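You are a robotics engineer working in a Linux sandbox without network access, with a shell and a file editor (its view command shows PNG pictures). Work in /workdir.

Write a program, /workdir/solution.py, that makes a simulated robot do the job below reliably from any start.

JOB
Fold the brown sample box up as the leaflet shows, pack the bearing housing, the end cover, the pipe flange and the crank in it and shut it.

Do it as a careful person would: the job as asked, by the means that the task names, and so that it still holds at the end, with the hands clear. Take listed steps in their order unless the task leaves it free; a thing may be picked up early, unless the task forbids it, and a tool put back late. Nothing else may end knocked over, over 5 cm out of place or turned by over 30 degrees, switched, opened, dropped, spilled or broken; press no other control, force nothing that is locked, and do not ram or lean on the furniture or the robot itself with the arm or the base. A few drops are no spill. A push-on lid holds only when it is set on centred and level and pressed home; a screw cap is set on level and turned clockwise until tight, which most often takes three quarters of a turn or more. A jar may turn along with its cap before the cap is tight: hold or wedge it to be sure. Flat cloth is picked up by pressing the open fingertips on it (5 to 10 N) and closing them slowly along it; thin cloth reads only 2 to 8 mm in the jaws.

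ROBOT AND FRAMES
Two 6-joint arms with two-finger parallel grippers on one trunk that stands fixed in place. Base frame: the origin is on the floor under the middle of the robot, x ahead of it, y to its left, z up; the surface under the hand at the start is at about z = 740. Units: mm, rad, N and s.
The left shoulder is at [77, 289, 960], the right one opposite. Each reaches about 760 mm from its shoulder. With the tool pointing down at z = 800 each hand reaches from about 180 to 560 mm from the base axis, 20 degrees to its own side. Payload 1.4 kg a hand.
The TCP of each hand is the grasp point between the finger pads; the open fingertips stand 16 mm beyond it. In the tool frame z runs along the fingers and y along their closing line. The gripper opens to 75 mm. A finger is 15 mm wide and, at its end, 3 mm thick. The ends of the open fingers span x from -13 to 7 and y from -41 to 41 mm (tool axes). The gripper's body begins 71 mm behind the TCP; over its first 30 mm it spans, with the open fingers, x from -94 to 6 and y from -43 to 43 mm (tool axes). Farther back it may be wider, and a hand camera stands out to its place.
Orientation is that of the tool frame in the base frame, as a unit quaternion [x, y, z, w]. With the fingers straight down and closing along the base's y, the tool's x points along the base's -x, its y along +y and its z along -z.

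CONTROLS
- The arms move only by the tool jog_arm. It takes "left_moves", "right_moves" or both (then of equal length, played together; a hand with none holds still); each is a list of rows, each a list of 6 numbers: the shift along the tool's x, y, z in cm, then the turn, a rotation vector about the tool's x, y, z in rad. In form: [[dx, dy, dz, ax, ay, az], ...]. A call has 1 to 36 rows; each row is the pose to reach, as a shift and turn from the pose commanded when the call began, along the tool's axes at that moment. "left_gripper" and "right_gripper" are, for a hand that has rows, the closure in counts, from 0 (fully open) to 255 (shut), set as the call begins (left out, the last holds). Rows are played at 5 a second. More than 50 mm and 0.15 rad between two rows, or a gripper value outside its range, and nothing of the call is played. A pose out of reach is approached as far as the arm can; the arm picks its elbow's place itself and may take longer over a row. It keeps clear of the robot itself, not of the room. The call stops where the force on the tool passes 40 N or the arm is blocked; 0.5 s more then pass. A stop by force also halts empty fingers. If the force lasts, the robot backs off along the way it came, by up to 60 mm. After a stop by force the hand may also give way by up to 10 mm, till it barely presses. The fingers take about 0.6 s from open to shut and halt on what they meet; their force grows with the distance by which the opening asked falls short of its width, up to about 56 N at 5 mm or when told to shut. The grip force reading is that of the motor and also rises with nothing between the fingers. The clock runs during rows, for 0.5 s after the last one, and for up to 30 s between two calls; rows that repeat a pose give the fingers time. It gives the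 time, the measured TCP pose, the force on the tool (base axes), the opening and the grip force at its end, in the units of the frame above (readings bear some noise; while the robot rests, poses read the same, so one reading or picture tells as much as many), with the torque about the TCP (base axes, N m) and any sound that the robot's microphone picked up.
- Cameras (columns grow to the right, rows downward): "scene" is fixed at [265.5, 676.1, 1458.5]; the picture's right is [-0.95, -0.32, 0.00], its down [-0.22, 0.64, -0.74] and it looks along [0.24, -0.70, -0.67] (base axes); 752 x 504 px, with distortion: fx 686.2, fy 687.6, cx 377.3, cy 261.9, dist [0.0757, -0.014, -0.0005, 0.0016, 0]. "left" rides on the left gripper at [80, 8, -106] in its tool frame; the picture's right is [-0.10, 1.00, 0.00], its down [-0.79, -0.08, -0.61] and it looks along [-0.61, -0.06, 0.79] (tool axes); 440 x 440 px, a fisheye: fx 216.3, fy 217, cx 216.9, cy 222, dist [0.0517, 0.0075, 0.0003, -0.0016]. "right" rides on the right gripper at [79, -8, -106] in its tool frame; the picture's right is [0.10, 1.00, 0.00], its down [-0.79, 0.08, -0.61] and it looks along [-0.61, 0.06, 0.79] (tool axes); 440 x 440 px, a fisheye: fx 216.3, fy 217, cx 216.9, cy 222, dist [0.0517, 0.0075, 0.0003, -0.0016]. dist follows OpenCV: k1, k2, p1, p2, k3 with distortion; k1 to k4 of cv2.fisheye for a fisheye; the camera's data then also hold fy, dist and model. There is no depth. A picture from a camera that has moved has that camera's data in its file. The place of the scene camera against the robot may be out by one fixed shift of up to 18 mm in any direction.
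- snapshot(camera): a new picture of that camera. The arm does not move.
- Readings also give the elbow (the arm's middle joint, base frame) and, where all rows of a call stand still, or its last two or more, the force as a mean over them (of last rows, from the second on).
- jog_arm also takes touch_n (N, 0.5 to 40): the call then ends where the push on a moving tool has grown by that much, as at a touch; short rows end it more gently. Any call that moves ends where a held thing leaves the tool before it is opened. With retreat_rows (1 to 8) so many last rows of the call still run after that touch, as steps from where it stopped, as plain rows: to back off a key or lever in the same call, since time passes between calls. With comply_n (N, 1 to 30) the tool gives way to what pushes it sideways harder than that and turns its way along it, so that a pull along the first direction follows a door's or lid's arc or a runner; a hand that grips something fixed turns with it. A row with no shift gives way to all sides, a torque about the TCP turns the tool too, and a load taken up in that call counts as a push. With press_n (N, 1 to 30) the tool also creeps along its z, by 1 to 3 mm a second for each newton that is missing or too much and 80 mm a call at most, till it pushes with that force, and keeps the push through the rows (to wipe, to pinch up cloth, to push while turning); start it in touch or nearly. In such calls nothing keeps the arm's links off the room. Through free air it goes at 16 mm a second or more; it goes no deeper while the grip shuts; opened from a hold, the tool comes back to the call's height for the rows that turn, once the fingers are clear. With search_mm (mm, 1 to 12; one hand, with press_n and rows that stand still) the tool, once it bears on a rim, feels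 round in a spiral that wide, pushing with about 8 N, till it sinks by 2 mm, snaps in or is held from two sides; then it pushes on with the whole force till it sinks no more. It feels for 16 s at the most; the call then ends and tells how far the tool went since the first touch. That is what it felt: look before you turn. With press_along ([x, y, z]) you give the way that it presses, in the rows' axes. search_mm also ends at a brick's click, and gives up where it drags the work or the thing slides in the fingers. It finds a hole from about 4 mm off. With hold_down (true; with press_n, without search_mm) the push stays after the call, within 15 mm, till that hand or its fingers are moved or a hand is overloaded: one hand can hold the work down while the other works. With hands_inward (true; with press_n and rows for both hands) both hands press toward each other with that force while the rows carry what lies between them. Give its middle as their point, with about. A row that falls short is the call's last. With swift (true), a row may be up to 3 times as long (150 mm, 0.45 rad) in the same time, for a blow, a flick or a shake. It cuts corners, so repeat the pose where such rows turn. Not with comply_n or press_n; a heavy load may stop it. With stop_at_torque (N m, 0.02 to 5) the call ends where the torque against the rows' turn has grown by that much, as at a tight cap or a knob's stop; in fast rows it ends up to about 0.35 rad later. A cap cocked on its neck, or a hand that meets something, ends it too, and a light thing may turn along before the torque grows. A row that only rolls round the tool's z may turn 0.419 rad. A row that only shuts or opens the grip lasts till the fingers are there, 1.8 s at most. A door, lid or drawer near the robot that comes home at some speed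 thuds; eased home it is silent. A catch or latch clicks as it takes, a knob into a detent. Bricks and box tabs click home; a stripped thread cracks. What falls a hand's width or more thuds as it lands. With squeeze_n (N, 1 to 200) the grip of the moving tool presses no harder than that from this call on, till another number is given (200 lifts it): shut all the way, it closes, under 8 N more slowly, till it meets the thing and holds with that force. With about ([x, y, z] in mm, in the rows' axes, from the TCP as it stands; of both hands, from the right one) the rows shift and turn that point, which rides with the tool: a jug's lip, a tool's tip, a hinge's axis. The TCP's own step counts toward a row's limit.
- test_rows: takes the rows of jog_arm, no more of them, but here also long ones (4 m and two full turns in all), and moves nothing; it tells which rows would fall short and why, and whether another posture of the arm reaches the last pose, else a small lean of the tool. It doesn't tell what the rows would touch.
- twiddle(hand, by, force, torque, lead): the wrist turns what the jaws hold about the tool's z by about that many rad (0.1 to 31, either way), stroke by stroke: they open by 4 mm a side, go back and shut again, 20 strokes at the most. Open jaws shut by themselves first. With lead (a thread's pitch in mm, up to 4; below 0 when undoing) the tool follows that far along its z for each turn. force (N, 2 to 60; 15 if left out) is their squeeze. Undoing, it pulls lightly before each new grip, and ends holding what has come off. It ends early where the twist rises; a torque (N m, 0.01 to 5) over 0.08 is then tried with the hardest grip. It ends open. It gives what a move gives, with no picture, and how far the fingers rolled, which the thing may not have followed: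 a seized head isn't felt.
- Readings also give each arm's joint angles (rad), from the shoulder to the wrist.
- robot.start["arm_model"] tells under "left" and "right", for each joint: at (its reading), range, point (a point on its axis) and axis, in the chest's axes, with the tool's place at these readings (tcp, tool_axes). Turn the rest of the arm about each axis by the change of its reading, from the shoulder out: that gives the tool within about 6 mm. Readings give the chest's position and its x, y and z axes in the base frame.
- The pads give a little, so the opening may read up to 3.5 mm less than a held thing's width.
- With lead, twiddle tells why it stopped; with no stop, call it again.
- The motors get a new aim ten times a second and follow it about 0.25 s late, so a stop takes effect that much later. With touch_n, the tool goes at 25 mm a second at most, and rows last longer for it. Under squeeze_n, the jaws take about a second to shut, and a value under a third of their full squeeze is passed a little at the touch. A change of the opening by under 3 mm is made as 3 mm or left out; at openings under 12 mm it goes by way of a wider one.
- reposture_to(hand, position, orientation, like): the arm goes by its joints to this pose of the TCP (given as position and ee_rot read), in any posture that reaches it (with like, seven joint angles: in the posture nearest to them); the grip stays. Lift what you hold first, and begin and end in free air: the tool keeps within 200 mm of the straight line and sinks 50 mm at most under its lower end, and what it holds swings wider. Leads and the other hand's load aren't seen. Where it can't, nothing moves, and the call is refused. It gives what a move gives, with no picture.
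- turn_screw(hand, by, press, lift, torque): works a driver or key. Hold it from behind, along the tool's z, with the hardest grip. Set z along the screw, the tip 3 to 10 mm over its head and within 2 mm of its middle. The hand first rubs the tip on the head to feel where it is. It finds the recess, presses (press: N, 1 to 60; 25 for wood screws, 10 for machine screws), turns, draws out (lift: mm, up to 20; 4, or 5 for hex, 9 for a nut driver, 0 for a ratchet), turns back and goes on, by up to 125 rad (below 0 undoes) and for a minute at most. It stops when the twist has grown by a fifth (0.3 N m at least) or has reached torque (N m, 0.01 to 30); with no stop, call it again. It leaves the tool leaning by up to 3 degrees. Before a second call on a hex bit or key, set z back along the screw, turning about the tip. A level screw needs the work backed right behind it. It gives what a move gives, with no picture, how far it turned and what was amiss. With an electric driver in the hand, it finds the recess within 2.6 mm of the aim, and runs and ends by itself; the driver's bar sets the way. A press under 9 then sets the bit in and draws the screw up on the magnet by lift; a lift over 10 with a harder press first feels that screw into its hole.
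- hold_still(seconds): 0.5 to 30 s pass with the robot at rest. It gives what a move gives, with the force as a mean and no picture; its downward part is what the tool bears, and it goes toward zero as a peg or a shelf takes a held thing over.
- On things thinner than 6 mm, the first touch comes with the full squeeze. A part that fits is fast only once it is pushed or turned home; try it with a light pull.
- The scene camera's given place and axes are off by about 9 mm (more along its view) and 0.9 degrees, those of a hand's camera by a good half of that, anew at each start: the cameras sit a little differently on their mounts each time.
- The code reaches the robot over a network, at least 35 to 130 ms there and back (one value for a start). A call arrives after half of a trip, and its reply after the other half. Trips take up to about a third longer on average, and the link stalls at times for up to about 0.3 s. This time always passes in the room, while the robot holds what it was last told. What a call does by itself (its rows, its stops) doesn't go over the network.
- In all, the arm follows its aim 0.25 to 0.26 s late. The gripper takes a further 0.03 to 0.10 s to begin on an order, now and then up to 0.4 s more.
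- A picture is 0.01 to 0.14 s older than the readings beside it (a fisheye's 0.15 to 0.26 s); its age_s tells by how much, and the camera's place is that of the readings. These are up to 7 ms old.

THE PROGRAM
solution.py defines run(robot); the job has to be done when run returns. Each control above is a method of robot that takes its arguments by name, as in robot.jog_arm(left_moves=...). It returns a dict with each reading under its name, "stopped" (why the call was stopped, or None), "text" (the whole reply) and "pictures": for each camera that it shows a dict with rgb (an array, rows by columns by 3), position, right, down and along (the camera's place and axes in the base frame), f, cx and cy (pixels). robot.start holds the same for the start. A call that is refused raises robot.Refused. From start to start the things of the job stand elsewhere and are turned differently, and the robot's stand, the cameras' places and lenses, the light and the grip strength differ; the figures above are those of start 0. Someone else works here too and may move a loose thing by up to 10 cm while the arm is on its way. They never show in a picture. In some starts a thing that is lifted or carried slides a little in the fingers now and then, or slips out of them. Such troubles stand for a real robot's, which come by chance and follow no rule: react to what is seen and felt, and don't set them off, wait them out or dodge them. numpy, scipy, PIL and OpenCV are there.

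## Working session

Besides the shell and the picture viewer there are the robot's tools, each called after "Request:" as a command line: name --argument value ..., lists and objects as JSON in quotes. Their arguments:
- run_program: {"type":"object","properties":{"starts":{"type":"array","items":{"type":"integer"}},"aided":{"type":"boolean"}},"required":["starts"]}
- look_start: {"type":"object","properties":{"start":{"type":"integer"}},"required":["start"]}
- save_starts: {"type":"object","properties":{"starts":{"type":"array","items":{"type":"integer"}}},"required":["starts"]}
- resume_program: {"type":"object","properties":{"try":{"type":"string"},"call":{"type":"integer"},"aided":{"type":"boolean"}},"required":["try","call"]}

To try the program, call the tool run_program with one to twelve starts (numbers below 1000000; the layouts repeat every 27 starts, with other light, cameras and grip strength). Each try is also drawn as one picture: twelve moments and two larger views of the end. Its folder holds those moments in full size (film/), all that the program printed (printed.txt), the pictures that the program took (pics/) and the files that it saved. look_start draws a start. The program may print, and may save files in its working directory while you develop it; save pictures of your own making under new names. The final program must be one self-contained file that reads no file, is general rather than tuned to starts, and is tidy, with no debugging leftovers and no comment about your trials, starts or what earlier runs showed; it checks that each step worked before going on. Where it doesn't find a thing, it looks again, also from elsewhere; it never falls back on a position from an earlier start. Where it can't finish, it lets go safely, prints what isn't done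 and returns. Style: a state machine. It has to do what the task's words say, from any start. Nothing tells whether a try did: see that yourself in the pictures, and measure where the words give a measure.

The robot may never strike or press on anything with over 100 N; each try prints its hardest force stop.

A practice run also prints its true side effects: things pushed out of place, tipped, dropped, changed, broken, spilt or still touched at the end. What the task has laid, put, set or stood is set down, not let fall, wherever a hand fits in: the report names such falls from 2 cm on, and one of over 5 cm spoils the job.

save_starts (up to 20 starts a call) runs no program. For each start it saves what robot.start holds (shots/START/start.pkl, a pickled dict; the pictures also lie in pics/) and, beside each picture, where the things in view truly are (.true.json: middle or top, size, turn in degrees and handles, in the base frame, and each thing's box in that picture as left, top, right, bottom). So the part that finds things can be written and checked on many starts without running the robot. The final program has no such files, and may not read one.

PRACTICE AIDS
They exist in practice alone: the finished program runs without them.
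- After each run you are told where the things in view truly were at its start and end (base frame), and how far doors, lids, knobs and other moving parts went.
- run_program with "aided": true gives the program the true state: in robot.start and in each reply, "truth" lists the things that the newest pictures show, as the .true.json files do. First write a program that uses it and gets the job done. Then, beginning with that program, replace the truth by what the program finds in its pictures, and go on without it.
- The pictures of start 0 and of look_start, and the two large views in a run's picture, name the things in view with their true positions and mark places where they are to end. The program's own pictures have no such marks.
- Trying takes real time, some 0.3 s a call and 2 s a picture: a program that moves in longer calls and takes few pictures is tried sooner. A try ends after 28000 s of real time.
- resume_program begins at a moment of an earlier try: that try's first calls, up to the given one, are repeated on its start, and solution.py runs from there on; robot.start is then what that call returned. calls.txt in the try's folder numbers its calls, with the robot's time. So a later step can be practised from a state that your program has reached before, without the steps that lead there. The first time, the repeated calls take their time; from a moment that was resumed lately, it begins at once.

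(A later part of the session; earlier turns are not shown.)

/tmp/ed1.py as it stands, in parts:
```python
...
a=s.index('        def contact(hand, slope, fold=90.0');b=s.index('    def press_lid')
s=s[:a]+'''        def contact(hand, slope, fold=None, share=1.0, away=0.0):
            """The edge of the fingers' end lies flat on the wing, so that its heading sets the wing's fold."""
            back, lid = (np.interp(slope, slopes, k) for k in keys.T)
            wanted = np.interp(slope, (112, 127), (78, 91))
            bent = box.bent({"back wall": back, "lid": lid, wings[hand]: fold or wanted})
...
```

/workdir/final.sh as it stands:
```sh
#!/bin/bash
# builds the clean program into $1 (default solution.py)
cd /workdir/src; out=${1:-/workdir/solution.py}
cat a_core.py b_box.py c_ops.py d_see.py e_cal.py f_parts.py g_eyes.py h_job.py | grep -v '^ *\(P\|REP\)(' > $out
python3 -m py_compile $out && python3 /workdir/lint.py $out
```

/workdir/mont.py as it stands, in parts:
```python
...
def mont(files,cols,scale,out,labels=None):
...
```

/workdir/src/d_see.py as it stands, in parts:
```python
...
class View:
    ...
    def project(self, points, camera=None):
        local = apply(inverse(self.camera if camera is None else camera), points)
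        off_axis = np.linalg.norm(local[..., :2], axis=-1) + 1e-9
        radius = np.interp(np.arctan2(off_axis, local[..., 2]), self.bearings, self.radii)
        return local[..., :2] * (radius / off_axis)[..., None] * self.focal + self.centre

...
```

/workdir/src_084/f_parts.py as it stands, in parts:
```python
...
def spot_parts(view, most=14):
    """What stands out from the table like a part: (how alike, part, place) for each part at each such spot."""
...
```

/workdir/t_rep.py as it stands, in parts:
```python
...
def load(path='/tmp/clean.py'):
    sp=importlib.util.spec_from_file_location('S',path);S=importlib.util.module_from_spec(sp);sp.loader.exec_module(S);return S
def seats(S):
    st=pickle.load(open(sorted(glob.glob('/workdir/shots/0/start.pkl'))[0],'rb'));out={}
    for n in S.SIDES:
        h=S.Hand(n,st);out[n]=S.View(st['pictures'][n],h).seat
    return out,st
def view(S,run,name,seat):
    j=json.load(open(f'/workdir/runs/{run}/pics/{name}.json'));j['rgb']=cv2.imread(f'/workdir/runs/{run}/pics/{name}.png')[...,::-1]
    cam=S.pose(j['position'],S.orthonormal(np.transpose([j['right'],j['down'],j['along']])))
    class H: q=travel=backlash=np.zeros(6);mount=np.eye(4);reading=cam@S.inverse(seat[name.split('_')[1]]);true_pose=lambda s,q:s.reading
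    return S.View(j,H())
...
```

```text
truly, at the start (base frame, mm): brown sample box middle [488.0, -46.0, 741.0], turned -24.0 degrees; bearing housing middle [601.0, 327.0, 751.0], turned 164.0 degrees; brown sample box inside top [489.0, -44.0, 743.0], turned -24.0 degrees; end cover middle [389.0, 234.0, 751.0], turned -32.0 degrees; pipe flange middle [494.0, -272.0, 752.0], turned 156.0 degrees; crank middle [348.0, -251.0, 751.0], turned 153.0 degrees; brown sample box left front ear middle [342.0, -86.0, 741.0], turned to 0.0 degrees (shut 90.0, open 0.0); brown sample box inner wall middle [430.0, -174.0, 741.0], turned to 0.0 degrees (shut 90.0, open 0.0); brown sample box wall top middle [439.0, -154.0, 741.0], turned to 0.0 degrees (shut 90.0, open 0.0); brown sample box front wall middle [448.0, -133.0, 741.0], turned to -0.0 degrees (shut 90.0, open 0.0); brown sample box left side middle [383.0, 3.0, 741.0], turned to 0.0 degrees (shut 90.0, open 0.0); brown sample box left back ear middle [423.0, 89.0, 741.0], turned to 0.0 degrees (shut 90.0, open 0.0); brown sample box left lid wing middle [470.0, 171.0, 741.0], turned to 0.0 degrees (shut 90.0, open 0.0); brown sample box right front ear middle [553.0, -182.0, 741.0], turned to 0.0 degrees (shut 90.0, open 0.0); brown sample box back wall middle [528.0, 42.0, 741.0], turned to -0.0 degrees (shut 90.0, open 0.0); brown sample box right side middle [594.0, -94.0, 741.0], turned to 0.0 degrees (shut 90.0, open 0.0)
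truly, at the end (base frame, mm): brown sample box middle [423.0, -4.0, 741.0], turned 89.0 degrees; bearing housing middle [399.0, 43.0, 754.0], turned 149.0 degrees; brown sample box inside top [421.0, -4.0, 743.0], turned 89.0 degrees; end cover middle [452.0, 43.0, 754.0], turned -3.0 degrees; pipe flange middle [448.0, -50.0, 755.0], turned -85.0 degrees; crank middle [365.0, -323.0, 752.0], turned -171.0 degrees; brown sample box right lid wing middle [262.0, 99.0, 816.0], turned to 47.8 degrees (shut 90.0, open 0.0); brown sample box left lid wing middle [261.0, -102.0, 818.0], turned to 58.0 degrees (shut 90.0, open 0.0); brown sample box right back ear middle [350.0, 70.0, 760.0], turned to 88.7 degrees (shut 90.0, open 0.0); brown sample box right side middle [424.0, 92.0, 761.0], turned to 91.5 degrees (shut 90.0, open 0.0); brown sample box left back ear middle [350.0, -77.0, 760.0], turned to 92.2 degrees (shut 90.0, open 0.0); brown sample box left side middle [422.0, -100.0, 761.0], turned to 91.5 degrees (shut 90.0, open 0.0); brown sample box lid flap middle [209.0, -2.0, 859.0], turned to 99.3 degrees (shut 90.0, open 0.0); brown sample box lid middle [256.0, -2.0, 806.0], turned to 0.2 degrees (shut 90.0, open 0.0); brown sample box back wall middle [330.0, -3.0, 753.0], turned to 35.5 degrees (shut 90.0, open 0.0); brown sample box wall top middle [497.0, -5.0, 781.0], turned to 80.9 degrees (shut 90.0, open 0.0)
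truly, parts that move: brown sample box left front ear turns from 90 (shut) to 0 (open) degrees: 0 at the start, -77.8 to 154.7 on the way, 89.5 at the end; brown sample box inner wall turns from 90 (shut) to 0 (open) degrees: 0 at the start, 0 to 109.5 on the way, 97.9 at the end; brown sample box wall top turns from 90 (shut) to 0 (open) degrees: 0 at the start, -1.2 to 98.7 on the way, 80.9 at the end; brown sample box front wall turns from 90 (shut) to 0 (open) degrees: -0 at the start, -0.6 to 91.6 on the way, 89.3 at the end; brown sample box left side turns from 90 (shut) to 0 (open) degrees: 0 at the start, 0 to 160.3 on the way, 91.5 at the end; brown sample box left back ear turns from 90 (shut) to 0 (open) degrees: 0 at the start, -77.8 to 160.1 on the way, 92.2 at the end; brown sample box left lid wing turns from 90 (shut) to 0 (open) degrees: 0 at the start, 0 to 102.4 on the way, 58 at the end; brown sample box right front ear turns from 90 (shut) to 0 (open) degrees: 0 at the start, -76.7 to 152.9 on the way, 89.5 at the end
clear: the crank isn't in the fingers
clear: stopped in row 4 (right hand): the held thing left the tool; the commanded pose is now the measured one
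flap: stopped in row 6 (left hand): the force on the tool passed its limit at 40 N (the readings are from after the stop); the commanded pose is now the measured one
pack: the crank isn't to be seen
Not done: packing the parts, shutting the lid

start 248: the program ran to its end; ended at 1203 s after 709 calls; force stops 0; side effects: none; picture: runs/084_start248/film.png
truly, at the start (base frame, mm): brown sample box middle [319.0, -66.0, 741.0], turned -91.0 degrees; bearing housing middle [402.0, 181.0, 751.0], turned -33.0 degrees; brown sample box inside top [321.0, -66.0, 743.0], turned -91.0 degrees; end cover middle [466.0, 354.0, 751.0], turned -11.0 degrees; pipe flange middle [337.0, -258.0, 752.0], turned -80.0 degrees; crank middle [380.0, -385.0, 751.0], turned 5.0 degrees; brown sample box right side middle [318.0, -182.0, 741.0], turned to 0.0 degrees (shut 90.0, open 0.0); brown sample box left front ear middle [223.0, 51.0, 741.0], turned to 0.0 degrees (shut 90.0, open 0.0); brown sample box left side middle [320.0, 50.0, 741.0], turned to 0.0 degrees (shut 90.0, open 0.0); brown sample box right back ear middle [413.0, -183.0, 741.0], turned to 0.0 degrees (shut 90.0, open 0.0); brown sample box right front ear middle [220.0, -181.0, 741.0], turned to 0.0 degrees (shut 90.0, open 0.0); brown sample box front wall middle [223.0, -65.0, 741.0], turned to -0.0 degrees (shut 90.0, open 0.0); brown sample box wall top middle [200.0, -65.0, 741.0], turned to 0.0 degrees (shut 90.0, open 0.0); brown sample box left back ear middle [416.0, 49.0, 741.0], turned to 0.0 degrees (shut 90.0, open 0.0); brown sample box inner wall middle [177.0, -64.0, 741.0], turned to 0.0 degrees (shut 90.0, open 0.0); brown sample box back wall middle [415.0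, -67.0, 741.0], turned to -0.0 degrees (shut 90.0, open 0.0)
truly, at the end (base frame, mm): brown sample box inside top [409.0, 4.0, 743.0], turned 90.0 degrees; brown sample box right side middle [411.0, 100.0, 761.0], turned to 91.0 degrees (shut 90.0, open 0.0); brown sample box right lid wing middle [409.0, 97.0, 762.0], turned to 87.3 degrees (shut 90.0, open 0.0); brown sample box left side middle [410.0, -93.0, 761.0], turned to 90.1 degrees (shut 90.0, open 0.0); brown sample box left lid wing middle [408.0, -89.0, 762.0], turned to 87.2 degrees (shut 90.0, open 0.0); brown sample box back wall middle [335.0, 4.0, 761.0], turned to 90.8 degrees (shut 90.0, open 0.0); brown sample box lid middle [406.0, 4.0, 777.0], turned to 92.0 degrees (shut 90.0, open 0.0); brown sample box wall top middle [484.0, 3.0, 781.0], turned to 81.1 degrees (shut 90.0, open 0.0); brown sample box inner wall middle [481.0, 3.0, 762.0], turned to 97.7 degrees (shut 90.0, open 0.0); brown sample box front wall middle [488.0, 3.0, 761.0], turned to 89.3 degrees (shut 90.0, open 0.0)
truly, parts that move: brown sample box right side turns from 90 (shut) to 0 (open) degrees: 0 at the start, 0 to 160.8 on the way, 91 at the end; brown sample box left front ear turns from 90 (shut) to 0 (open) degrees: 0 at the start, -78.9 to 148.6 on the way, 89.5 at the end; brown sample box left side turns from 90 (shut) to 0 (open) degrees: 0 at the start, 0 to 160.9 on the way, 90.1 at the end; brown sample box right back ear turns from 90 (shut) to 0 (open) degrees: 0 at the start, -78.9 to 163.5 on the way, 94.7 at the end; brown sample box right front ear turns from 90 (shut) to 0 (open) degrees: 0 at the start, -78.9 to 150.7 on the way, 89.5 at the end; brown sample box front wall turns from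 90 (shut) to 0 (open) degrees: -0 at the start, -0.8 to 91.4 on the way, 89.3 at the end; brown sample box wall top turns from 90 (shut) to 0 (open) degrees: 0 at the start, -0.9 to 98.2 on the way, 81.1 at the end; brown sample box left back ear turns from 90 (shut) to 0 (open) degrees: 0 at the start, -78.9 to 166.3 on the way, 96 at the end
pack: the end cover isn't in the fingers

start 249: the program ran to its end; ended at 1313 s after 761 calls; force stops 0; side effects: none; picture: runs/084_start249/film.png
truly, at the start (base frame, mm): brown sample box middle [494.0, -42.0, 741.0], turned 58.0 degrees; bearing housing middle [423.0, 214.0, 751.0], turned -45.0 degrees; brown sample box inside top [493.0, -41.0, 743.0], turned 58.0 degrees; end cover middle [437.0, 361.0, 751.0], turned 125.0 degrees; pipe flange middle [375.0, -327.0, 752.0], turned 67.0 degrees; crank middle [406.0, -221.0, 751.0], turned -59.0 degrees; brown sample box left back ear middle [352.0, -89.0, 741.0], turned to 0.0 degrees (shut 90.0, open 0.0); brown sample box left lid wing middle [277.0, -31.0, 741.0], turned to 0.0 degrees (shut 90.0, open 0.0); brown sample box lid flap middle [262.0, 104.0, 741.0], turned to 0.0 degrees (shut 90.0, open 0.0); brown sample box left side middle [433.0, -140.0, 741.0], turned to 0.0 degrees (shut 90.0, open 0.0); brown sample box lid middle [336.0, 58.0, 741.0], turned to -0.0 degrees (shut 90.0, open 0.0); brown sample box back wall middle [413.0, 10.0, 741.0], turned to -0.0 degrees (shut 90.0, open 0.0); brown sample box right lid wing middle [390.0, 150.0, 741.0], turned to 0.0 degrees (shut 90.0, open 0.0); brown sample box left front ear middle [515.0, -192.0, 741.0], turned to 0.0 degrees (shut 90.0, open 0.0); brown sample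 box right back ear middle [475.0, 107.0, 741.0], turned to 0.0 degrees (shut 90.0, open 0.0); brown sample box front wall middle [576.0, -93.0, 741.0], turned to -0.0 degrees (shut 90.0, open 0.0)
truly, at the end (base frame, mm): brown sample box inside top [418.0, -4.0, 743.0], turned 90.0 degrees; brown sample box left side middle [419.0, -100.0, 761.0], turned to 89.3 degrees (shut 90.0, open 0.0); brown sample box left lid wing middle [416.0, -96.0, 762.0], turned to 87.1 degrees (shut 90.0, open 0.0); brown sample box right side middle [420.0, 93.0, 761.0], turned to 90.7 degrees (shut 90.0, open 0.0); brown sample box right lid wing middle [417.0, 89.0, 762.0], turned to 87.3 degrees (shut 90.0, open 0.0); brown sample box back wall middle [343.0, -3.0, 761.0], turned to 90.6 degrees (shut 90.0, open 0.0); brown sample box lid middle [415.0, -4.0, 777.0], turned to 92.2 degrees (shut 90.0, open 0.0); brown sample box wall top middle [493.0, -4.0, 781.0], turned to 80.9 degrees (shut 90.0, open 0.0); brown sample box inner wall middle [489.0, -4.0, 762.0], turned to 97.9 degrees (shut 90.0, open 0.0); brown sample box front wall middle [496.0, -4.0, 761.0], turned to 89.3 degrees (shut 90.0, open 0.0)
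truly, parts that move: brown sample box left back ear turns from 90 (shut) to 0 (open) degrees: 0 at the start, -77 to 155.9 on the way, 90.2 at the end; brown sample box left lid wing turns from 90 (shut) to 0 (open) degrees: 0 at the start, 0 to 94.9 on the way, 87.1 at the end; brown sample box lid flap turns from 90 (shut) to 0 (open) degrees: 0 at the start, 0 to 172 on the way, 98.9 at the end; brown sample box left side turns from 90 (shut) to 0 (open) degrees: 0 at the start, 0 to 160.1 on the way, 89.3 at the end; brown sample box lid turns from 90 (shut) to 0 (open) degrees: -0 at the start, -0.4 to 92.2 on the way, 92.2 at the end; brown sample box back wall turns from 90 (shut) to 0 (open) degrees: -0 at the start, -0.4 to 90.7 on the way, 90.6 at the end; brown sample box right lid wing turns from 90 (shut) to 0 (open) degrees: 0 at the start, 0 to 101.5 on the way, 87.3 at the end; brown sample box left front ear turns from 90 (shut) to 0 (open) degrees: 0 at the start, -77.1 to 152.9 on the way, 89.5 at the end
pack: the end cover isn't in the fingers
```

```bash
cd /workdir; ls runs/084_start247; ls runs/084_start247/pics | wc -l; ls runs/084_start247/pics | tail -12; cat t_rep.py; cat mont.py; grep -n "left the tool" runs/084_start247/calls.txt | cut -c1-200 | head
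```

```text
calls.txt
film
film.png
pics
printed.txt
solution.py
694
984_left.json
984_left.png
985_right.json
985_right.png
992_left.json
992_left.png
993_right.json
993_right.png
996_left.json
996_left.png
997_right.json
997_right.png
"""views from the pics of a clean run (uncalibrated)"""
import json,cv2,numpy as np,importlib.util,sys,pickle,glob
def load(path='/tmp/clean.py'):
    sp=importlib.util.spec_from_file_location('S',path);S=importlib.util.module_from_spec(sp);sp.loader.exec_module(S);return S
def seats(S):
    st=pickle.load(open(sorted(glob.glob('/workdir/shots/0/start.pkl'))[0],'rb'));out={}
    for n in S.SIDES:
        h=S.Hand(n,st);out[n]=S.View(st['pictures'][n],h).seat
    return out,st
def view(S,run,name,seat):
    j=json.load(open(f'/workdir/runs/{run}/pics/{name}.json'));j['rgb']=cv2.imread(f'/workdir/runs/{run}/pics/{name}.png')[...,::-1]
    cam=S.pose(j['position'],S.orthonormal(np.transpose([j['right'],j['down'],j['along']])))
    class H: q=travel=backlash=np.zeros(6);mount=np.eye(4);reading=cam@S.inverse(seat[name.split('_')[1]]);true_pose=lambda s,q:s.reading
    return S.View(j,H())
if __name__=='__main__':
    S=load();seat,st=seats(S);np.set_printoptions(precision=0,suppress=True)
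    for n in sys.argv[2:]:
        v=view(S,sys.argv[1],n,seat);f=S.spot_parts(v)
        print(n,'tip',S.apply(v.hand.reading,S.TIP),[(round(a,2),p.name[:5],tuple(int(x) for x in pl[:2,3])) for a,p,pl in sorted(f,key=lambda e:-e[0])[:9]])
def cview(S,run,name,seat,hands):
    j=json.load(open(f'/workdir/runs/{run}/pics/{name}.json'));j['rgb']=cv2.imread(f'/workdir/runs/{run}/pics/{name}.png')[...,::-1]
    cam=S.pose(j['position'],S.orthonormal(np.transpose([j['right'],j['down'],j['along']])));n=name.split('_')[1];h=hands[n]
    h.reading=cam@S.inverse(seat[n]);h.q=h.chain.solve(h.reading,h.chain.guess(h.reading));return S.View(j,h)
import sys,cv2,numpy as np
def mont(files,cols,scale,out,labels=None):
    ims=[cv2.imread(f) if isinstance(f,str) else f for f in files]
    ims=[cv2.resize(i,None,fx=scale,fy=scale,interpolation=cv2.INTER_AREA if scale<1 else cv2.INTER_CUBIC) for i in ims]
    h=max(i.shape[0] for i in ims);w=max(i.shape[1] for i in ims)
    rows=(len(ims)+cols-1)//cols
    M=np.zeros((rows*h,cols*w,3),np.uint8)
    for k,i in enumerate(ims):
        r,c=divmod(k,cols); M[r*h:r*h+i.shape[0],c*w:c*w+i.shape[1]]=i
        if labels: cv2.putText(M,str(labels[k]),(c*w+4,r*h+16),0,0.55,(0,255,255),2)
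    cv2.imwrite(out,M)
```

View /workdir/runs/084_start247/film.png

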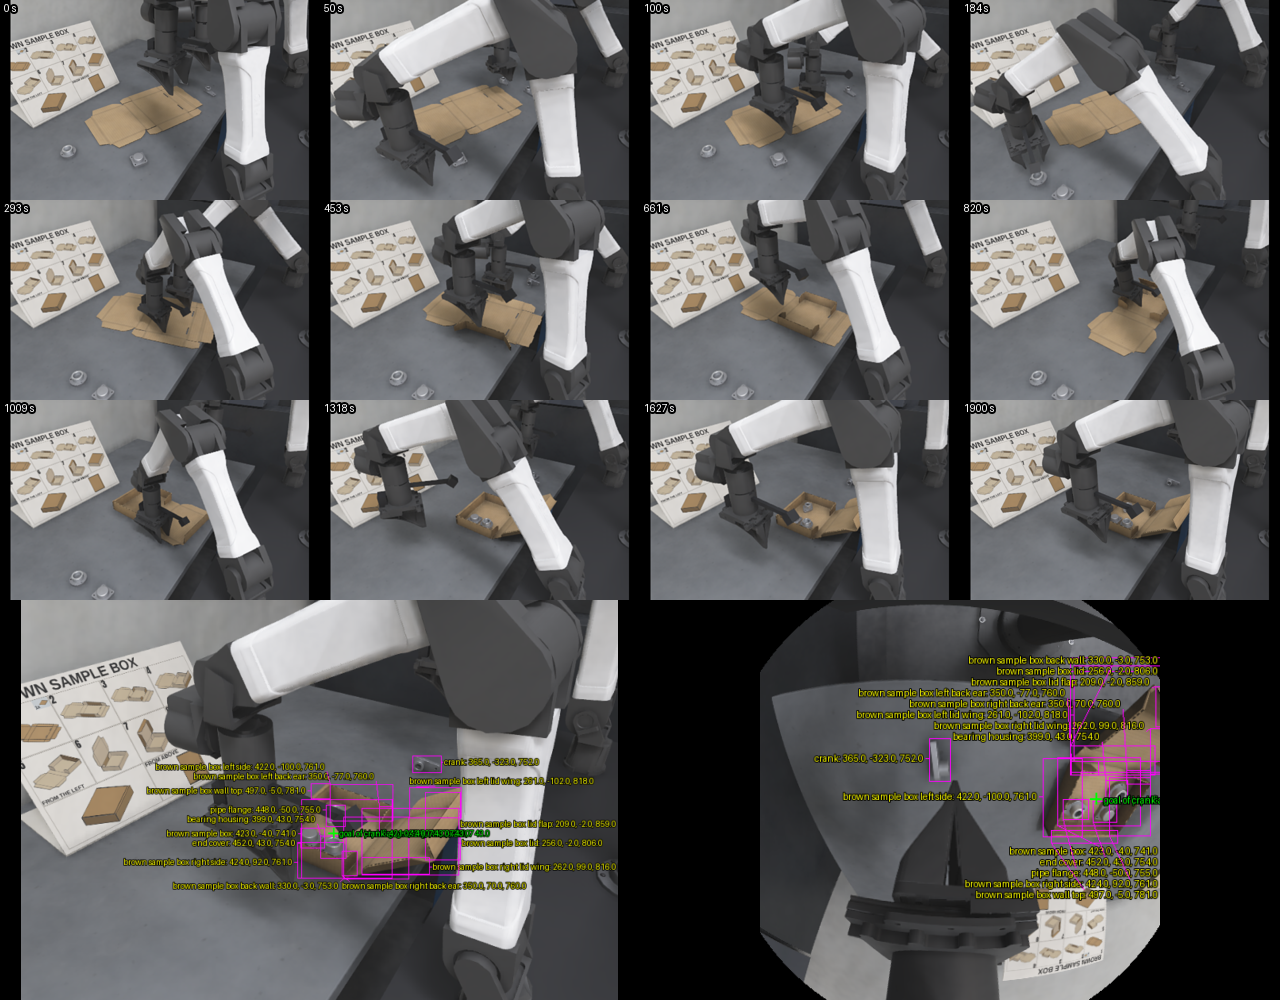

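```bash
cd /workdir && ./final.sh /tmp/clean.py >/dev/null; sed -n 55,135p runs/084_start247/calls.txt | cut -c1-110 | awk '{printf "%s | ", $0} NR%3==0 {print ""}' | cut -c1-330 | head -30; ls runs/084_start247/pics | grep png | sort -n | sed -n 18,50p | tr '\n' ' '; ls runs/084_start247/film
```

```text
55 81.7 s jog_arm | 56 83.1 s hold_still | 57 83.2 s snapshot | 
58 85.5 s jog_arm | 59 86.9 s hold_still | 60 87.0 s snapshot | 
61 93.7 s jog_arm | 62 95.9 s jog_arm | 63 96.9 s jog_arm | 
64 100.2 s jog_arm | 65 102.4 s jog_arm | 66 103.4 s jog_arm | 
67 106.9 s jog_arm | 68 108.3 s hold_still | 69 108.4 s snapshot | 
70 108.5 s snapshot | 71 112.1 s jog_arm | 72 113.5 s hold_still | 
73 113.6 s snapshot | 74 116.7 s jog_arm | 75 118.1 s jog_arm | 
76 121.9 s jog_arm | 77 122.7 s jog_arm | 78 123.5 s jog_arm | 
79 124.3 s jog_arm | 80 125.9 s jog_arm | 81 127.1 s jog_arm | 
82 128.5 s hold_still | 83 128.6 s snapshot | 84 128.8 s snapshot | 
85 132.6 s jog_arm | 86 134.0 s hold_still | 87 134.1 s snapshot | 
88 137.2 s jog_arm | 89 138.6 s jog_arm | 90 141.4 s jog_arm | 
91 142.6 s jog_arm | 92 144.0 s jog_arm | 93 145.4 s jog_arm | 
94 146.4 s jog_arm | 95 148.0 s jog_arm | 96 150.8 s jog_arm | 
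97 152.2 s hold_still | 98 152.3 s snapshot | 99 154.3 s jog_arm | 
100 155.7 s jog_arm | 101 158.7 s jog_arm | 102 159.9 s jog_arm | 
103 161.9 s jog_arm | 104 163.4 s jog_arm | 105 164.3 s jog_arm | 
106 165.9 s jog_arm | 107 168.9 s jog_arm | 108 170.3 s hold_still | 
109 170.4 s snapshot | 110 174.1 s jog_arm | 111 175.5 s jog_arm | 
112 178.7 s jog_arm | 113 179.9 s jog_arm | 114 183.0 s jog_arm | 
115 184.4 s jog_arm | 116 185.3 s jog_arm | 117 186.9 s jog_arm | 
118 189.0 s jog_arm | 119 190.4 s hold_still | 120 190.5 s snapshot | 
121 193.4 s jog_arm | 122 194.8 s jog_arm | 123 197.8 s jog_arm | 
124 199.0 s jog_arm | 125 201.2 s jog_arm | 126 202.0 s jog_arm | 
127 202.8 s jog_arm | 128 203.8 s jog_arm | 129 205.0 s jog_arm | 
130 205.8 s reposture_to | 131 206.6 s reposture_to | 132 208.7 s jog_arm | 
133 210.1 s hold_still | 134 210.2 s snapshot | 135 210.3 s snapshot | 
055_right.png 059_right.png 063_right.png 066_right.png 070_right.png 074_right.png 086_left.png 087_right.png 091_right.png 103_left.png 104_right.png 107_left.png 120_left.png 133_right.png 146_right.png 162_left.png 163_right.png 166_left.png 167_right.png 171_left.png 172_right.png 175_left.png 176_right.png 180_left.png 181_right.png 184_left.png 185_right.png 194_left.png 195_right.png 204_left.png 205_right.png 214_left.png 215_right.png 00_0s.png
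01_50s.png
02_100s.png
03_184s.png
04_293s.png
05_453s.png
06_661s.png
07_820s.png
08_1009s.png
09_1318s.png
10_1627s.png
11_1900s.png
```

```bash
cd /workdir && python3 - <<'EOF'
from t_rep import *
from mont import mont
S=load();seat,st=seats(S);run='084_start247'
import os
names=sorted([f[:-4] for f in os.listdir(f'runs/{run}/pics') if f.endswith('right.png')],key=lambda n:int(n.split('_')[0]))
sel=['087_right','091_right','104_right','133_right','146_right','163_right','167_right','172_right']+names[-4:]
ims=[];lab=[]
for n in sel:
    v=view(S,run,n,seat);rgb=cv2.imread(f'runs/{run}/pics/{n}.png')
    X,Y=np.meshgrid(np.arange(-180,-440,-1.0),np.arange(520,260,-1.0))
    px=np.float32(v.project(np.dstack([Y,X,np.full_like(X,747)])))
    ims.append(cv2.remap(rgb,px,None,cv2.INTER_CUBIC));lab.append(n)
    print(n,[(round(a,2),p.name[:5],tuple(int(x) for x in pl[:2,3])) for a,p,pl in sorted(S.spot_parts(v),key=lambda e:-e[0]) if pl[1,3]<-150][:4])
mont(ims,4,1.15,'v/a.png',lab)
EOF
```

```text
087_right [(0.83, 'crank', (360, -251)), (0.73, 'pipe ', (512, -273)), (0.54, 'crank', (527, -275)), (0.48, 'beari', (513, -272))]
091_right [(0.73, 'crank', (354, -254)), (0.64, 'pipe ', (508, -275)), (0.49, 'crank', (518, -269)), (0.48, 'beari', (510, -272))]
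104_right [(0.74, 'crank', (320, -317)), (0.72, 'pipe ', (512, -271)), (0.52, 'crank', (502, -265)), (0.51, 'beari', (513, -271))]
133_right [(0.72, 'pipe ', (499, -275)), (0.51, 'crank', (485, -270)), (0.42, 'end c', (499, -273)), (0.42, 'beari', (498, -273))]
146_right [(0.75, 'crank', (313, -323)), (0.74, 'pipe ', (399, -398)), (0.58, 'end c', (399, -400)), (0.53, 'crank', (390, -411))]
163_right [(0.69, 'pipe ', (403, -393)), (0.49, 'end c', (404, -393)), (0.44, 'beari', (404, -393)), (0.43, 'crank', (379, -330))]
167_right [(0.81, 'pipe ', (398, -402)), (0.51, 'crank', (391, -415)), (0.5, 'end c', (398, -402)), (0.48, 'beari', (398, -401))]
172_right [(0.75, 'pipe ', (401, -395)), (0.48, 'crank', (365, -329)), (0.47, 'crank', (404, -409)), (0.45, 'crank', (342, -247))]
1313_right [(0.48, 'crank', (374, -333)), (0.44, 'crank', (266, -306)), (0.43, 'crank', (209, -218)), (0.4, 'crank', (269, -560))]
1317_right [(0.5, 'crank', (365, -327)), (0.43, 'crank', (342, -247)), (0.42, 'pipe ', (373, -321)), (0.4, 'crank', (190, -217))]
1321_right [(0.49, 'crank', (264, -187)), (0.46, 'crank', (264, -258)), (0.45, 'crank', (175, -259)), (0.42, 'crank', (382, -336))]
1325_right [(0.44, 'pipe ', (368, -327)), (0.4, 'end c', (283, -598)), (0.39, 'beari', (367, -326)), (0.39, 'pipe ', (342, -234))]
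```

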